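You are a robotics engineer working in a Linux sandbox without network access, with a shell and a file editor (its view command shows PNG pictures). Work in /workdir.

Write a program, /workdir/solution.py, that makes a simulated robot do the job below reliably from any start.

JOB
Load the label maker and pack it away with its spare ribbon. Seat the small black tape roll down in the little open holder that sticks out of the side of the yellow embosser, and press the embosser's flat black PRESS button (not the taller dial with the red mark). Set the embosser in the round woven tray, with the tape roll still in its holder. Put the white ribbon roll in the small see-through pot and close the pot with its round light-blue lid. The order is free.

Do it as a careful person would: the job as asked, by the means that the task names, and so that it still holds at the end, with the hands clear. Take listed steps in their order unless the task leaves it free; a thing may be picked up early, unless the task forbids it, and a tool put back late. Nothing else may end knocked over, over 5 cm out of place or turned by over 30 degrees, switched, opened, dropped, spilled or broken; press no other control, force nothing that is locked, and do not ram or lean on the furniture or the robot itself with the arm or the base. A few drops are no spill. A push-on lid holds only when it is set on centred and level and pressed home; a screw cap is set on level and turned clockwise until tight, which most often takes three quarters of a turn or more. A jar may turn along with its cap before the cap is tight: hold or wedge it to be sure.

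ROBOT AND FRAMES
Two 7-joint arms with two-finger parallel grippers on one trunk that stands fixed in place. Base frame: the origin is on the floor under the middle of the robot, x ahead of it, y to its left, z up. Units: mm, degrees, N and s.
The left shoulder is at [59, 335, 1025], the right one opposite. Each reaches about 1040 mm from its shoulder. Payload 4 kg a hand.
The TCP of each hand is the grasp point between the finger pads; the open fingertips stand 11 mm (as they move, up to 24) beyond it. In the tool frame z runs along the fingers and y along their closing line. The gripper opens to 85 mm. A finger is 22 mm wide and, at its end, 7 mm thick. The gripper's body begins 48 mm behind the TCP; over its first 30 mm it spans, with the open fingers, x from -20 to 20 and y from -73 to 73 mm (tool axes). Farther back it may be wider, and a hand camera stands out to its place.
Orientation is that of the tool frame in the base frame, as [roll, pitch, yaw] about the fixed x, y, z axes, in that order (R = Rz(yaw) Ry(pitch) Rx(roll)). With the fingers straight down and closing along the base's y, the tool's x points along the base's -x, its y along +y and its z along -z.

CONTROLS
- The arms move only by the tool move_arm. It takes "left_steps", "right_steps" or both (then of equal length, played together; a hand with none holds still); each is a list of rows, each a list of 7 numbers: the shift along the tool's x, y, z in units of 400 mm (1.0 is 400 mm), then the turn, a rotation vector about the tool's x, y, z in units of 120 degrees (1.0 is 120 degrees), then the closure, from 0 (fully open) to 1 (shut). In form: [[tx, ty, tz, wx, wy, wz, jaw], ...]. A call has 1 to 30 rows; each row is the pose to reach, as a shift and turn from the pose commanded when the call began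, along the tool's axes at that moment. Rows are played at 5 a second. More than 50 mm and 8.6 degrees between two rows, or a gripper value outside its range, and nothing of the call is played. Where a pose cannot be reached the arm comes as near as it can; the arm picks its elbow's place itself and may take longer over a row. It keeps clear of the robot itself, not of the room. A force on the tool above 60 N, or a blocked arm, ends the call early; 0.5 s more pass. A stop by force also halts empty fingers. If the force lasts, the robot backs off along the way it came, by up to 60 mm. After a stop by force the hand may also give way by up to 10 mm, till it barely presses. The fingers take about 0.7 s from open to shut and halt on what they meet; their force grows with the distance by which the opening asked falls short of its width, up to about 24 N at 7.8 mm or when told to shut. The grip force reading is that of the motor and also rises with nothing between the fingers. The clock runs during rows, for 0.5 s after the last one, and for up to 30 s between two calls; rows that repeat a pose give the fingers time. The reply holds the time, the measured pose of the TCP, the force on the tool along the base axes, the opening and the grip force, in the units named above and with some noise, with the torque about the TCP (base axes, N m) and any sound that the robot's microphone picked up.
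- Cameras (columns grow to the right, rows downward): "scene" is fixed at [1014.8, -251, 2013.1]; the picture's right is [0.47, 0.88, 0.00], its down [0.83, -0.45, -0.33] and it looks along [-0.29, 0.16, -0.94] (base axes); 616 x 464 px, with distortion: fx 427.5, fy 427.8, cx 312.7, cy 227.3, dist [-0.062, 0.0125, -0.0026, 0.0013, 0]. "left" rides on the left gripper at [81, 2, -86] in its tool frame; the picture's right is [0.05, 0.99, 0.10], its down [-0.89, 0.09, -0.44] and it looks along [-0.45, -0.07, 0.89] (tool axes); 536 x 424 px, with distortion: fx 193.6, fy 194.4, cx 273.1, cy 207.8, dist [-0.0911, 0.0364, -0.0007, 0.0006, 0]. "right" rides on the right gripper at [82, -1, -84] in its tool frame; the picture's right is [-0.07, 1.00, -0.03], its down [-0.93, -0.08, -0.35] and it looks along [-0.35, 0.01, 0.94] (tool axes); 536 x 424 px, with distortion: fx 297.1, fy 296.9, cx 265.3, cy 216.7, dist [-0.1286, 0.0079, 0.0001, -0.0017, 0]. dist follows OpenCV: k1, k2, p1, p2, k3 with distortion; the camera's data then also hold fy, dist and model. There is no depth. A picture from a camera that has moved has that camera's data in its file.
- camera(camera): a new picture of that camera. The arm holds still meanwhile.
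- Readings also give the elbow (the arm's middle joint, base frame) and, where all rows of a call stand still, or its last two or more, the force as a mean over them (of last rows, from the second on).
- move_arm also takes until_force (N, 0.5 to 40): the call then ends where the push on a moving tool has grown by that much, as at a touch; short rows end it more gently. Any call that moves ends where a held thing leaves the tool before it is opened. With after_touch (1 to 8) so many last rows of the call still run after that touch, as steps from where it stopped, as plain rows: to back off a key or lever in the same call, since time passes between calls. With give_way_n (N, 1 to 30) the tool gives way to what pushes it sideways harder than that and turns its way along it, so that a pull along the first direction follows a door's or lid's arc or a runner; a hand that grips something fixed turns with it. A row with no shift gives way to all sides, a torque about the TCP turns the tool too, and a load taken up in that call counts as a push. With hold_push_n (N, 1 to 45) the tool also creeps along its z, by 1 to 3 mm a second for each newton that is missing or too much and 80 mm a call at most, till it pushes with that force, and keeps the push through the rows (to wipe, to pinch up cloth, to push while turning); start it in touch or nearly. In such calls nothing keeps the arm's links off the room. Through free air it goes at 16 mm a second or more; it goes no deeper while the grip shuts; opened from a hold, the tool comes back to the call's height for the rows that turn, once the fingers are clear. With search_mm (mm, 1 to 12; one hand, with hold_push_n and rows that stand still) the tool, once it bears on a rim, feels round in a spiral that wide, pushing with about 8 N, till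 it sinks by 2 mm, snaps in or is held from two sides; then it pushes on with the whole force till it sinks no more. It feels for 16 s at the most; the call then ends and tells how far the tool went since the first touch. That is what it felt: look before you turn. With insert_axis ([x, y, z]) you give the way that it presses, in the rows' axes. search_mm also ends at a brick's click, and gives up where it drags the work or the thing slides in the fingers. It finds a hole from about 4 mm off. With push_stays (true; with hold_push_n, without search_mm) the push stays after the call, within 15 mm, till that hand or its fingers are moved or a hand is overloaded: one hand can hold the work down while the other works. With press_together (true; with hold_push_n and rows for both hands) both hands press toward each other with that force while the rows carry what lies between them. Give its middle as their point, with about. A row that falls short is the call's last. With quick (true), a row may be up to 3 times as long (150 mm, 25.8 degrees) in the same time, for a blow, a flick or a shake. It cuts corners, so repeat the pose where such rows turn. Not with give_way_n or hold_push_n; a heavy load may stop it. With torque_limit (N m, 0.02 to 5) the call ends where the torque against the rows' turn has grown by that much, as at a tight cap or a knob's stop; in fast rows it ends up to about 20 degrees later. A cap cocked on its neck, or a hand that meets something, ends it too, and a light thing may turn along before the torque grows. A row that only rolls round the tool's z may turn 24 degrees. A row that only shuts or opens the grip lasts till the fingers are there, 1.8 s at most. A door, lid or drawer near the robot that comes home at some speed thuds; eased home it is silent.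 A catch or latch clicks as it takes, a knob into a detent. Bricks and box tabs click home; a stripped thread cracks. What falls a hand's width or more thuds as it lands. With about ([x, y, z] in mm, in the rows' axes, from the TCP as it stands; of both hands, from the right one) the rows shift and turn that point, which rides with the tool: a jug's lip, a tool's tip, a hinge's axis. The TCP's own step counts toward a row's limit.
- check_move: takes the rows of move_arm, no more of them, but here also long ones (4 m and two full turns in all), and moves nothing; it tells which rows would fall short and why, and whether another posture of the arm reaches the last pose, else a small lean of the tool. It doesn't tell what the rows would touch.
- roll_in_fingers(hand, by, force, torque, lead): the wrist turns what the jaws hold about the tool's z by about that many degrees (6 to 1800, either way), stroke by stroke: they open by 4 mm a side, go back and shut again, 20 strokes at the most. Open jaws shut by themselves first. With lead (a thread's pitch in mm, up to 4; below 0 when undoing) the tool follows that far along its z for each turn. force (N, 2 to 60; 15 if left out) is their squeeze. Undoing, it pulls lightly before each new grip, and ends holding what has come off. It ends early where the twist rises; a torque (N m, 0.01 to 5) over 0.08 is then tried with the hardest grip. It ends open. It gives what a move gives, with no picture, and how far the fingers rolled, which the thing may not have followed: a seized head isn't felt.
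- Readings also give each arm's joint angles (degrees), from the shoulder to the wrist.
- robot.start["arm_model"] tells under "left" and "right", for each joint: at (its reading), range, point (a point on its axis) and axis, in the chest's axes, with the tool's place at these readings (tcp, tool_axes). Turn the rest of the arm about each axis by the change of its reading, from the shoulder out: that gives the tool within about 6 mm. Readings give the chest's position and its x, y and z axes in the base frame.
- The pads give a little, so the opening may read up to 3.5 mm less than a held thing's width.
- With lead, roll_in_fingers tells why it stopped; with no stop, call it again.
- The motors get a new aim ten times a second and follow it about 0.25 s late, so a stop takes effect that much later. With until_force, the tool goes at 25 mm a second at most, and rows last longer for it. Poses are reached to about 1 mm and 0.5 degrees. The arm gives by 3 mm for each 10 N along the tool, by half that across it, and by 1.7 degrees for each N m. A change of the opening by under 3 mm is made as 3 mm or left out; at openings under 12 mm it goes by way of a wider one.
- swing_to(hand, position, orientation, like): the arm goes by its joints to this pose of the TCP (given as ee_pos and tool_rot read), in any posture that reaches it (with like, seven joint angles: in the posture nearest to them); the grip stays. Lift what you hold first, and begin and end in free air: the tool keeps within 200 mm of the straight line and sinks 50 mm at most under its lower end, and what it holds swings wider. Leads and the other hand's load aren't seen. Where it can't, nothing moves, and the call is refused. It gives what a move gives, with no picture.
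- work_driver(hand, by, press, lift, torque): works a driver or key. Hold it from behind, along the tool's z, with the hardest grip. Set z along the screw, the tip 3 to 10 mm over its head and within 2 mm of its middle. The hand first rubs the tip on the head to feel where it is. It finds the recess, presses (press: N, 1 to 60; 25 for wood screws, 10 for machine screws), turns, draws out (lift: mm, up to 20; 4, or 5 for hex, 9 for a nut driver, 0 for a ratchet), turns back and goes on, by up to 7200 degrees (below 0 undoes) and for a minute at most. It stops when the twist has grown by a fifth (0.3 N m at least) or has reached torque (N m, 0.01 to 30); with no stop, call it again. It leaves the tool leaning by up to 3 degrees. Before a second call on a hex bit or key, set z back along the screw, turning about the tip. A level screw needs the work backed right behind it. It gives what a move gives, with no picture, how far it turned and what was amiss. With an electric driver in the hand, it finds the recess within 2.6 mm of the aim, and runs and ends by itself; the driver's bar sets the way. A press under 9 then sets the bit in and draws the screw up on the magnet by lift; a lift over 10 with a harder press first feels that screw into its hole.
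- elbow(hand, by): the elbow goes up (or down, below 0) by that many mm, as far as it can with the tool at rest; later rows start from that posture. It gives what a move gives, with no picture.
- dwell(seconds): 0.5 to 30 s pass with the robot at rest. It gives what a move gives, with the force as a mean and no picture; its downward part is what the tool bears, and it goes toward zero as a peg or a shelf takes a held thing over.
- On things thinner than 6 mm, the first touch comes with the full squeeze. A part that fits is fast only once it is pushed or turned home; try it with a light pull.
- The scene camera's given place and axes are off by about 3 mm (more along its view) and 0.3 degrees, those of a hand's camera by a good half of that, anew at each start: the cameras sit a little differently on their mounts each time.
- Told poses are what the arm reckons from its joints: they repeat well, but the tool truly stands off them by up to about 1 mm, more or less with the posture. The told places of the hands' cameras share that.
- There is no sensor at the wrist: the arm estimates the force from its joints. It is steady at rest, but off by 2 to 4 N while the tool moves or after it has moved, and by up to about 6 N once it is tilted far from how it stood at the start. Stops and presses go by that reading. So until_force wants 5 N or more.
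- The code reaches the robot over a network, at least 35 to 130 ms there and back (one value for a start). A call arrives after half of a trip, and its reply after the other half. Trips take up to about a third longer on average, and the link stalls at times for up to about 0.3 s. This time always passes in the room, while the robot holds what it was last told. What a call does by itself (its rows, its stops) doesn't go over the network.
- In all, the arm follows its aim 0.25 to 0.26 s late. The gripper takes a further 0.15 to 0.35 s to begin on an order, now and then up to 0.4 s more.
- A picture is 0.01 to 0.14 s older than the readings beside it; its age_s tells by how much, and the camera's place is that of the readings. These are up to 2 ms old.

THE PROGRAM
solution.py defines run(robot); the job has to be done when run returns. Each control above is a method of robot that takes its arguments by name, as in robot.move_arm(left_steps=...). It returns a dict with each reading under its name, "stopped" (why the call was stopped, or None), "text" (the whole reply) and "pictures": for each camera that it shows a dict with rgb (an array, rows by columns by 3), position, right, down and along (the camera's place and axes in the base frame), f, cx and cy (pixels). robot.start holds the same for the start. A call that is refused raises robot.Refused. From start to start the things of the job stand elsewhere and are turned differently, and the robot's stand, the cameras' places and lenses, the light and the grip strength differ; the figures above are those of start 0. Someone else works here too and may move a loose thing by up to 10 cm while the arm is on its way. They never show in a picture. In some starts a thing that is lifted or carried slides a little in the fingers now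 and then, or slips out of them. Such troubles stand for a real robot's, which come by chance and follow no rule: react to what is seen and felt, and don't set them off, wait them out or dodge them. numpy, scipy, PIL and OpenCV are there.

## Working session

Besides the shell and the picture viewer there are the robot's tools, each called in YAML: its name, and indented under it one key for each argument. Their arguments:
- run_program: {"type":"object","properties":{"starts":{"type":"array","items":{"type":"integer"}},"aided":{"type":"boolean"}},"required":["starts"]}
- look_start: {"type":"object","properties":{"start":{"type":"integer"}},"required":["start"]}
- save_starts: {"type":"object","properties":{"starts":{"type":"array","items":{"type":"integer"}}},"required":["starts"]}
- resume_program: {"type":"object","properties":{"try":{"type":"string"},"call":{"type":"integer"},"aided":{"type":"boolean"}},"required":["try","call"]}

Start 0 reads:
time_s: 0.0
left_ee_pos: [423.1, 179.8, 1142.5]
left_tool_rot: [180.0, 0.0, -180.0]
left_wrist_force: [0.0, 0.0, 0.0]
left_moment: [0.0, 0.0, 0.0]
left_finger_gap: 85.1
left_gripper_force: 0.1
left_joint angles: [-11.3, 15.6, -46.7, 75.5, 11.4, 93.6, 146.4]
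left_elbow: [165.9, 359.0, 1431.0]
right_ee_pos: [413.7, -200.3, 1142.4]
right_tool_rot: [-180.0, 0.0, 180.0]
right_wrist_force: [0.0, 0.0, 0.0]
right_moment: [0.0, 0.0, 0.0]
right_finger_gap: 85.1
right_gripper_force: 0.1
right_joint angles: [-21.4, 15.0, -55.8, 78.1, 12.4, 93.3, 147.3]
right_elbow: [152.9, -374.9, 1433.0]
chest position: [-0.1, 0.0, 1024.9]
chest axes: [[1.0, -0.0002, 0.0], [0.0002, 1.0, 0.0], [0.0, 0.0, 1.0]]
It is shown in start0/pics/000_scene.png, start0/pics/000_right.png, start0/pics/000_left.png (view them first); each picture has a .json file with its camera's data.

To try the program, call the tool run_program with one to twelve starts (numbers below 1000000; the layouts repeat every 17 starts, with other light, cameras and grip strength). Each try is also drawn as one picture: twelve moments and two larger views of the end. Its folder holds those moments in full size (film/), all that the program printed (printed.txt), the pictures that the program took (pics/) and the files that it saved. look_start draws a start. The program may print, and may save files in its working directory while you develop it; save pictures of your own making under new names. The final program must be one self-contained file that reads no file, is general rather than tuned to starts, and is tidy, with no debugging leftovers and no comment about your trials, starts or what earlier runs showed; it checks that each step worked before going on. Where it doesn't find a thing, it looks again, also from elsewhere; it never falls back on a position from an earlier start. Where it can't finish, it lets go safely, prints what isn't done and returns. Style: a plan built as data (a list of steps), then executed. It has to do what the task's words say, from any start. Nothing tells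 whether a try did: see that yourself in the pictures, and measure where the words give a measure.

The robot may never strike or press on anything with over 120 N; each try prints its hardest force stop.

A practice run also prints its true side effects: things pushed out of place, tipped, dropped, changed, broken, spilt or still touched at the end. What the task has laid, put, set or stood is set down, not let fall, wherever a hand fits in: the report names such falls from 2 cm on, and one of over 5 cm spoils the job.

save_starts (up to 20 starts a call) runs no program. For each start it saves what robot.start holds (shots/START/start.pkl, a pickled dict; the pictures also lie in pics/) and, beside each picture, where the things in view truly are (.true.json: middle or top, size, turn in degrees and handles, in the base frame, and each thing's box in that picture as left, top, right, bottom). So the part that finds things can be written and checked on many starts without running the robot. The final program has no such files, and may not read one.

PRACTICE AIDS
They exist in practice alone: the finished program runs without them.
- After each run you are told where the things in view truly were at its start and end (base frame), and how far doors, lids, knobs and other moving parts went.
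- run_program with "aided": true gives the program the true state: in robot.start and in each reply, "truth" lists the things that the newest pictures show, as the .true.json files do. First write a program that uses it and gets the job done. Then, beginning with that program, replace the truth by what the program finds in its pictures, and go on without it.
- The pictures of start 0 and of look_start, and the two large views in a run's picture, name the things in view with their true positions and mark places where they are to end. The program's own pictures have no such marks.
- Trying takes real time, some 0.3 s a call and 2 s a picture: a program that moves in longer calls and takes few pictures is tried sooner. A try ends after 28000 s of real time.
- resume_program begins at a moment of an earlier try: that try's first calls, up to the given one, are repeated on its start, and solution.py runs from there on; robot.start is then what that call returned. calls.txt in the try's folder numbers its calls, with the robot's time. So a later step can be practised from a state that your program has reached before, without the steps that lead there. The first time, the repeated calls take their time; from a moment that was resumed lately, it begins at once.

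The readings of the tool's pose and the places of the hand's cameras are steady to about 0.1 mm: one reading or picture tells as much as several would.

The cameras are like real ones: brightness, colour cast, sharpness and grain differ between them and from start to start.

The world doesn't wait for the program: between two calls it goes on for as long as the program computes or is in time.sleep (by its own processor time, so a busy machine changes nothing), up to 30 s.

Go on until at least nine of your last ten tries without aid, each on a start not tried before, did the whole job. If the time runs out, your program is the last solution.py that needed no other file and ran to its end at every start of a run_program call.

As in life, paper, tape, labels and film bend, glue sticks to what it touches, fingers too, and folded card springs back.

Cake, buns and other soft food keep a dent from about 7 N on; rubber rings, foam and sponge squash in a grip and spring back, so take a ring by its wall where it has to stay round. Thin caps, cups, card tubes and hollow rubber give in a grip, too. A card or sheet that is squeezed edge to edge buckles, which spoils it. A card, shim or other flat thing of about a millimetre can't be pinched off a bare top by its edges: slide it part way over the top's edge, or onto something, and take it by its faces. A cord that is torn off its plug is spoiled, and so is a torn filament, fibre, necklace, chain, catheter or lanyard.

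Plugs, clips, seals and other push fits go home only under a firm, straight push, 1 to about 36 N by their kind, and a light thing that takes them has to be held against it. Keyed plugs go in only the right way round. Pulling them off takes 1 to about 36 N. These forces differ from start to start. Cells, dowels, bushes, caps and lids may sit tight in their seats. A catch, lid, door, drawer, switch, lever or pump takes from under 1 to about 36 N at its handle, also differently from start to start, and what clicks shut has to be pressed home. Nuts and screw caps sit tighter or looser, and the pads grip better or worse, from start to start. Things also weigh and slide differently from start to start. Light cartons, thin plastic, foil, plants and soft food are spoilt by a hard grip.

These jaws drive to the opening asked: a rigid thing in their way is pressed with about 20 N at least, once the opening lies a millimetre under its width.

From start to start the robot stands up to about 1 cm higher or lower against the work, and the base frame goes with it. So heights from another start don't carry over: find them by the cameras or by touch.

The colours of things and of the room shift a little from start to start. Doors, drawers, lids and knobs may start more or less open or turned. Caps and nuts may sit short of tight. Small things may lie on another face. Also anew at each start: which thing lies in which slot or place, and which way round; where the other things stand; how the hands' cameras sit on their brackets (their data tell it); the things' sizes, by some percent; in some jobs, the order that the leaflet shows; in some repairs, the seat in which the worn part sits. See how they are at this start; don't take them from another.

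```bash
cd /workdir && ls -laR . | head -50 && cat start0/pics/*.json; nproc; free -g; python3 -c "import cv2, numpy, scipy; print(cv2.__version__, numpy.__version__, scipy.__version__)"; pip list 2>/dev/null
```

```text
.:
total 16
drwxr-xr-x  4 agent agent 4096 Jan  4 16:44 .
drwxr-xr-x 22 root  root  4096 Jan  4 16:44 ..
drwxr-xr-x  2 agent agent 4096 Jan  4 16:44 pics
drwxr-xr-x  3 agent agent 4096 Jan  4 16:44 start0

./pics:
total 8
drwxr-xr-x 2 agent agent 4096 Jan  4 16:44 .
drwxr-xr-x 4 agent agent 4096 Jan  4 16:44 ..

./start0:
total 12
drwxr-xr-x 3 agent agent 4096 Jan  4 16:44 .
drwxr-xr-x 4 agent agent 4096 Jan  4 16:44 ..
drwxr-xr-x 2 agent agent 4096 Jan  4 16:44 pics

./start0/pics:
total 1068
drwxr-xr-x 2 agent agent   4096 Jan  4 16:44 .
drwxr-xr-x 3 agent agent   4096 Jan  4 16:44 ..
-rw-r--r-- 1 agent agent    277 Jan  1  1970 000_left.json
-rw-r--r-- 1 agent agent 349400 Jan  1  1970 000_left.png
-rw-r--r-- 1 agent agent    274 Jan  1  1970 000_right.json
-rw-r--r-- 1 agent agent 306601 Jan  1  1970 000_right.png
-rw-r--r-- 1 agent agent    274 Jan  1  1970 000_scene.json
-rw-r--r-- 1 agent agent 412012 Jan  1  1970 000_scene.png
{"position": [342.4, 182.1, 1227.7], "right": [-0.0489, 0.9941, -0.0967], "down": [0.8924, 0.0869, 0.4428], "along": [0.4486, -0.0646, -0.8914], "f": 193.6, "cx": 273.1, "cy": 207.8, "fy": 194.4, "dist": [-0.0911, 0.0364, -0.0007, 0.0006, 0], "model": "radial", "age_s": 0.034}{"position": [330.9, -202.0, 1226.6], "right": [0.0703, 0.9969, 0.036], "down": [0.9333, -0.0784, 0.3502], "along": [0.3519, 0.0089, -0.936], "f": 297.1, "cx": 265.3, "cy": 216.7, "fy": 296.9, "dist": [-0.1286, 0.0079, 0.0001, -0.0017, 0], "model": "radial", "age_s": 0.018}{"position": [1014.8, -251.0, 2013.1], "right": [0.4717, 0.8818, 0.0], "down":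 [0.8322, -0.4451, -0.3306], "along": [-0.2915, 0.1559, -0.9438], "f": 427.5, "cx": 312.7, "cy": 227.3, "fy": 427.8, "dist": [-0.062, 0.0125, -0.0026, 0.0013, 0], "model": "radial", "age_s": 0.12}2
               total        used        free      shared  buff/cache   available
Mem:               3           0           3           0           0           3
Swap:              0           0           0
4.12.0 2.3.5 1.16.1
```

View /workdir/start0/pics/000_scene.png

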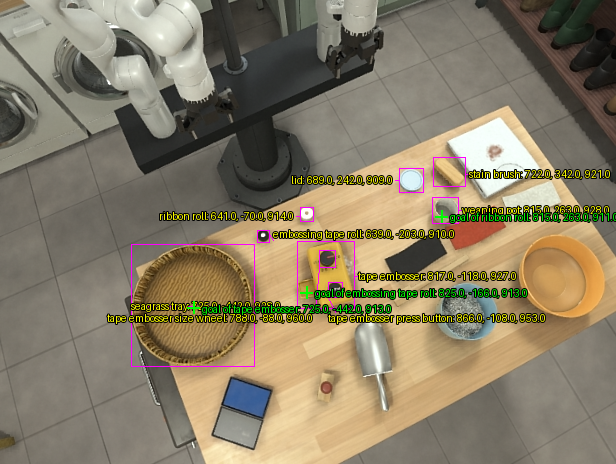

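View /workdir/start0/pics/000_right.png

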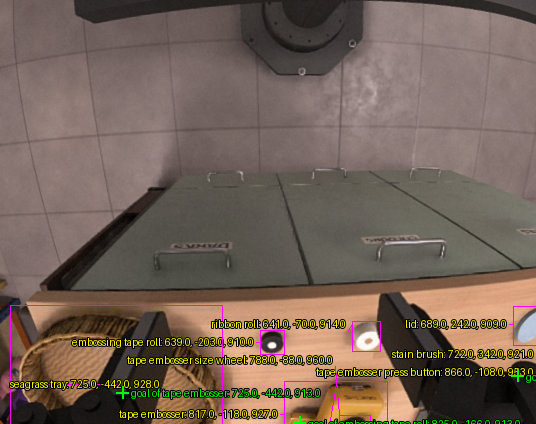

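View /workdir/start0/pics/000_left.png

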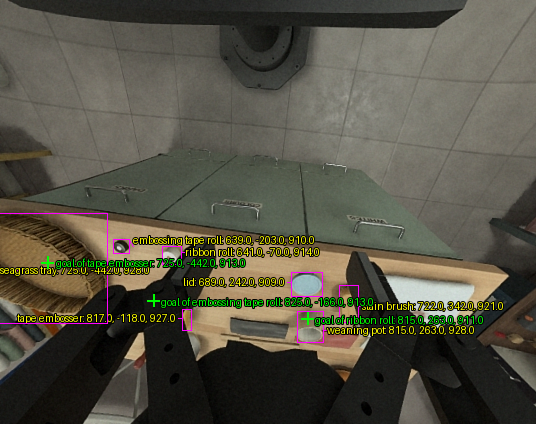

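save_starts:
  starts: [0,1,2,3,4,5,6,7,8,9,10,11,12,13,14,15,16,17,18,19]

```text
shots/0: start.pkl, pics/000_scene.true.json, pics/000_right.true.json, pics/000_left.true.json
shots/1: start.pkl, pics/000_scene.true.json, pics/000_right.true.json, pics/000_left.true.json
shots/2: start.pkl, pics/000_scene.true.json, pics/000_right.true.json, pics/000_left.true.json
shots/3: start.pkl, pics/000_scene.true.json, pics/000_right.true.json, pics/000_left.true.json
shots/4: start.pkl, pics/000_scene.true.json, pics/000_right.true.json, pics/000_left.true.json
shots/5: start.pkl, pics/000_scene.true.json, pics/000_right.true.json, pics/000_left.true.json
shots/6: start.pkl, pics/000_scene.true.json, pics/000_right.true.json, pics/000_left.true.json
shots/7: start.pkl, pics/000_scene.true.json, pics/000_right.true.json, pics/000_left.true.json
shots/8: start.pkl, pics/000_scene.true.json, pics/000_right.true.json, pics/000_left.true.json
shots/9: start.pkl, pics/000_scene.true.json, pics/000_right.true.json, pics/000_left.true.json
shots/10: start.pkl, pics/000_scene.true.json, pics/000_right.true.json, pics/000_left.true.json
shots/11: start.pkl, pics/000_scene.true.json, pics/000_right.true.json, pics/000_left.true.json
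shots/12: start.pkl, pics/000_scene.true.json, pics/000_right.true.json, pics/000_left.true.json
shots/13: start.pkl, pics/000_scene.true.json, pics/000_right.true.json, pics/000_left.true.json
shots/14: start.pkl, pics/000_scene.true.json, pics/000_right.true.json, pics/000_left.true.json
shots/15: start.pkl, pics/000_scene.true.json, pics/000_right.true.json, pics/000_left.true.json
shots/16: start.pkl, pics/000_scene.true.json, pics/000_right.true.json, pics/000_left.true.json
shots/17: start.pkl, pics/000_scene.true.json, pics/000_right.true.json, pics/000_left.true.json
shots/18: start.pkl, pics/000_scene.true.json, pics/000_right.true.json, pics/000_left.true.json
shots/19: start.pkl, pics/000_scene.true.json, pics/000_right.true.json, pics/000_left.true.json
```

```bash
cd /workdir && mkdir -p dev && cat > dev/mont.py <<'E'
import pickle,cv2,numpy as np,sys
for g in range(5):
    ims=[]
    for s in range(g*4,g*4+4):
        d=pickle.load(open(f'shots/{s}/start.pkl','rb'))
        im=np.ascontiguousarray(d['pictures']['scene']['rgb'][:,:,::-1])
        im=cv2.resize(im,(924,696),interpolation=cv2.INTER_CUBIC)
        cv2.putText(im,str(s),(5,25),0,1,(0,0,255),2)
        ims.append(im)
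    cv2.imwrite(f'dev/m{g}.png',np.vstack([np.hstack(ims[:2]),np.hstack(ims[2:])]))
E
python3 dev/mont.py
```

```text
(no output)
```

View /workdir/dev/m0.png

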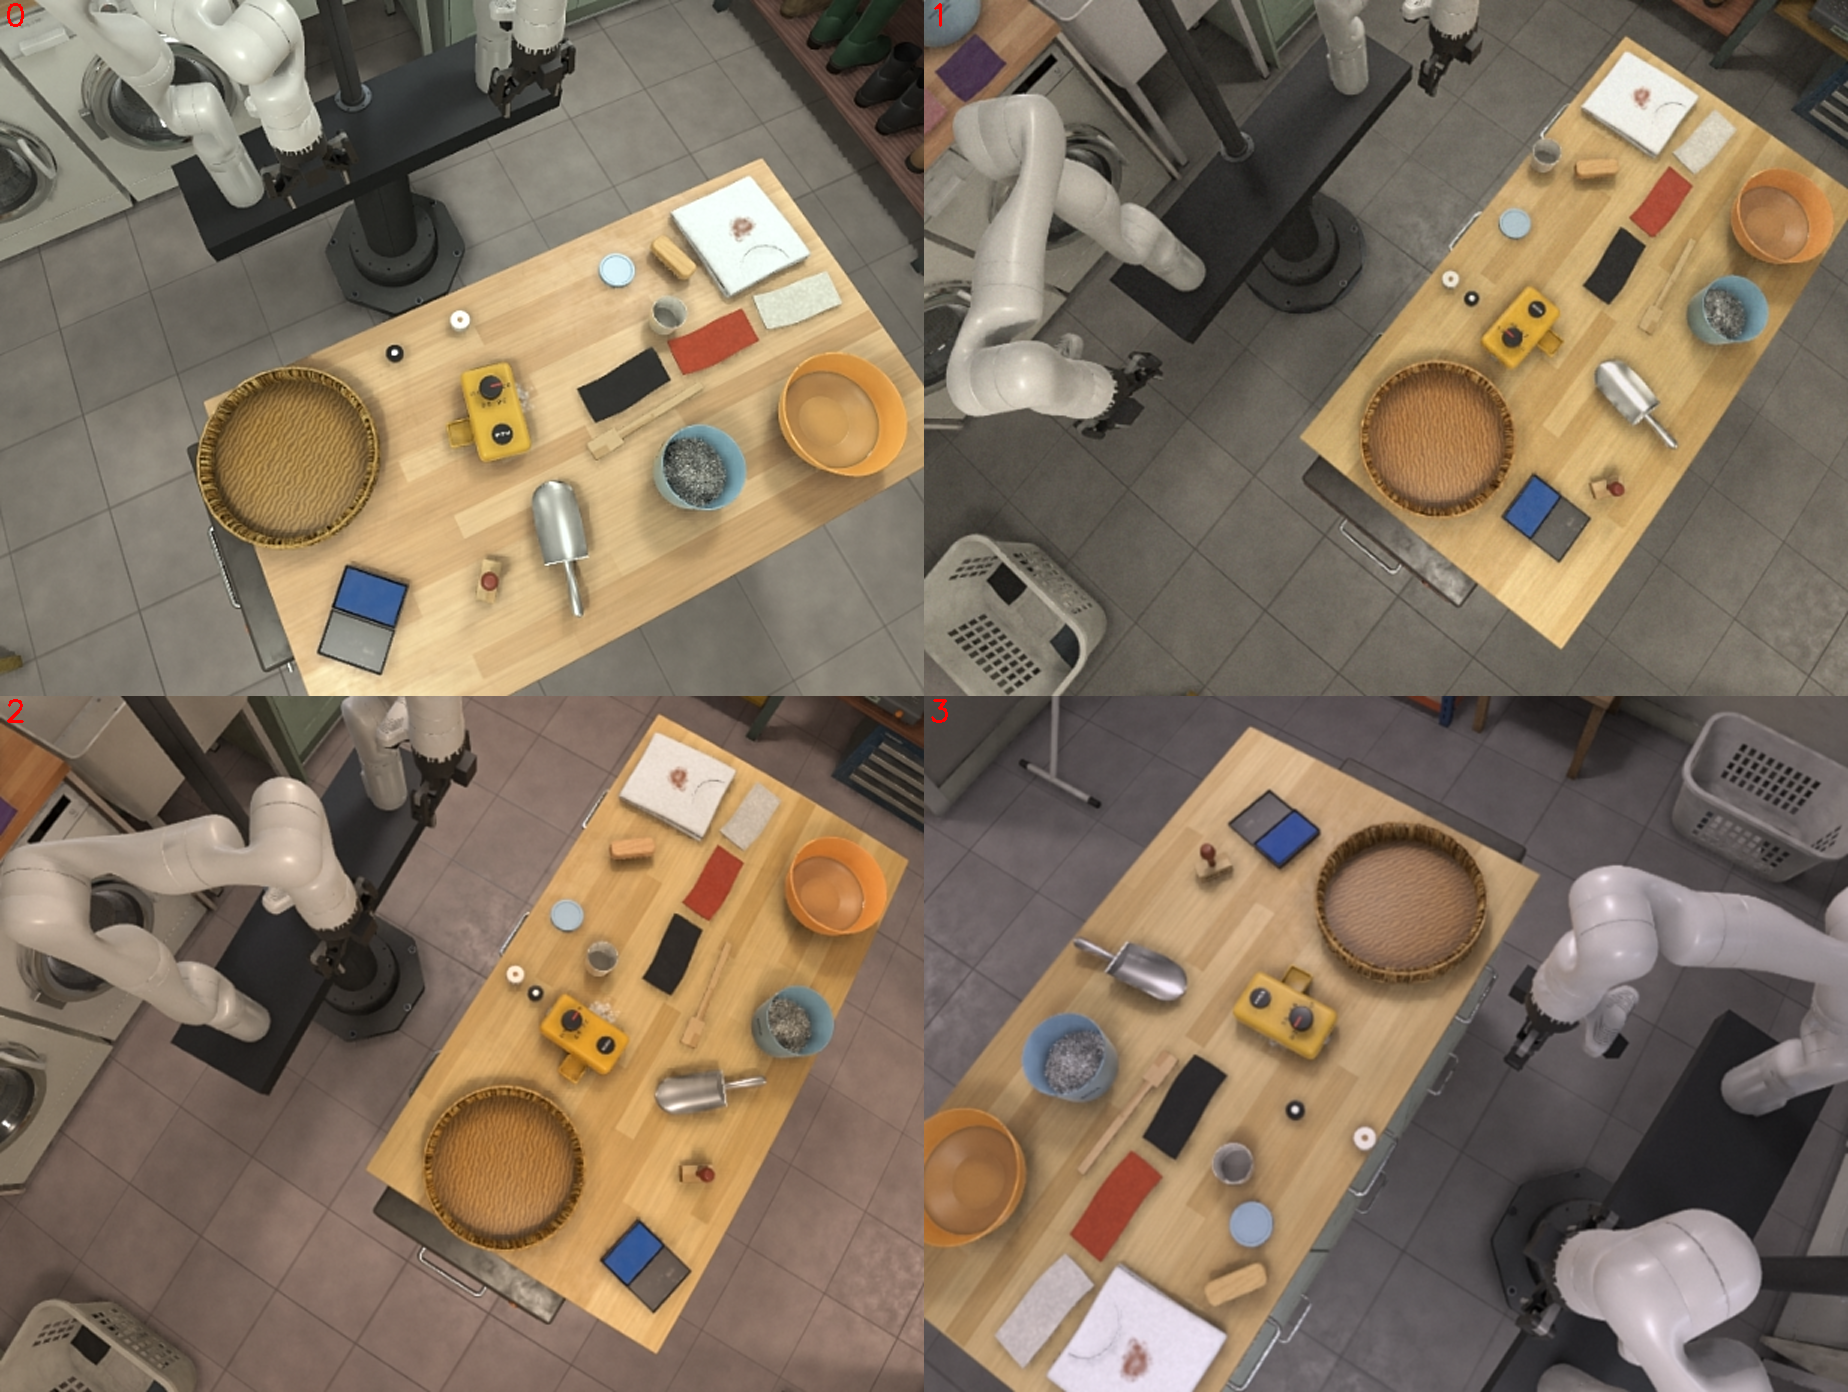

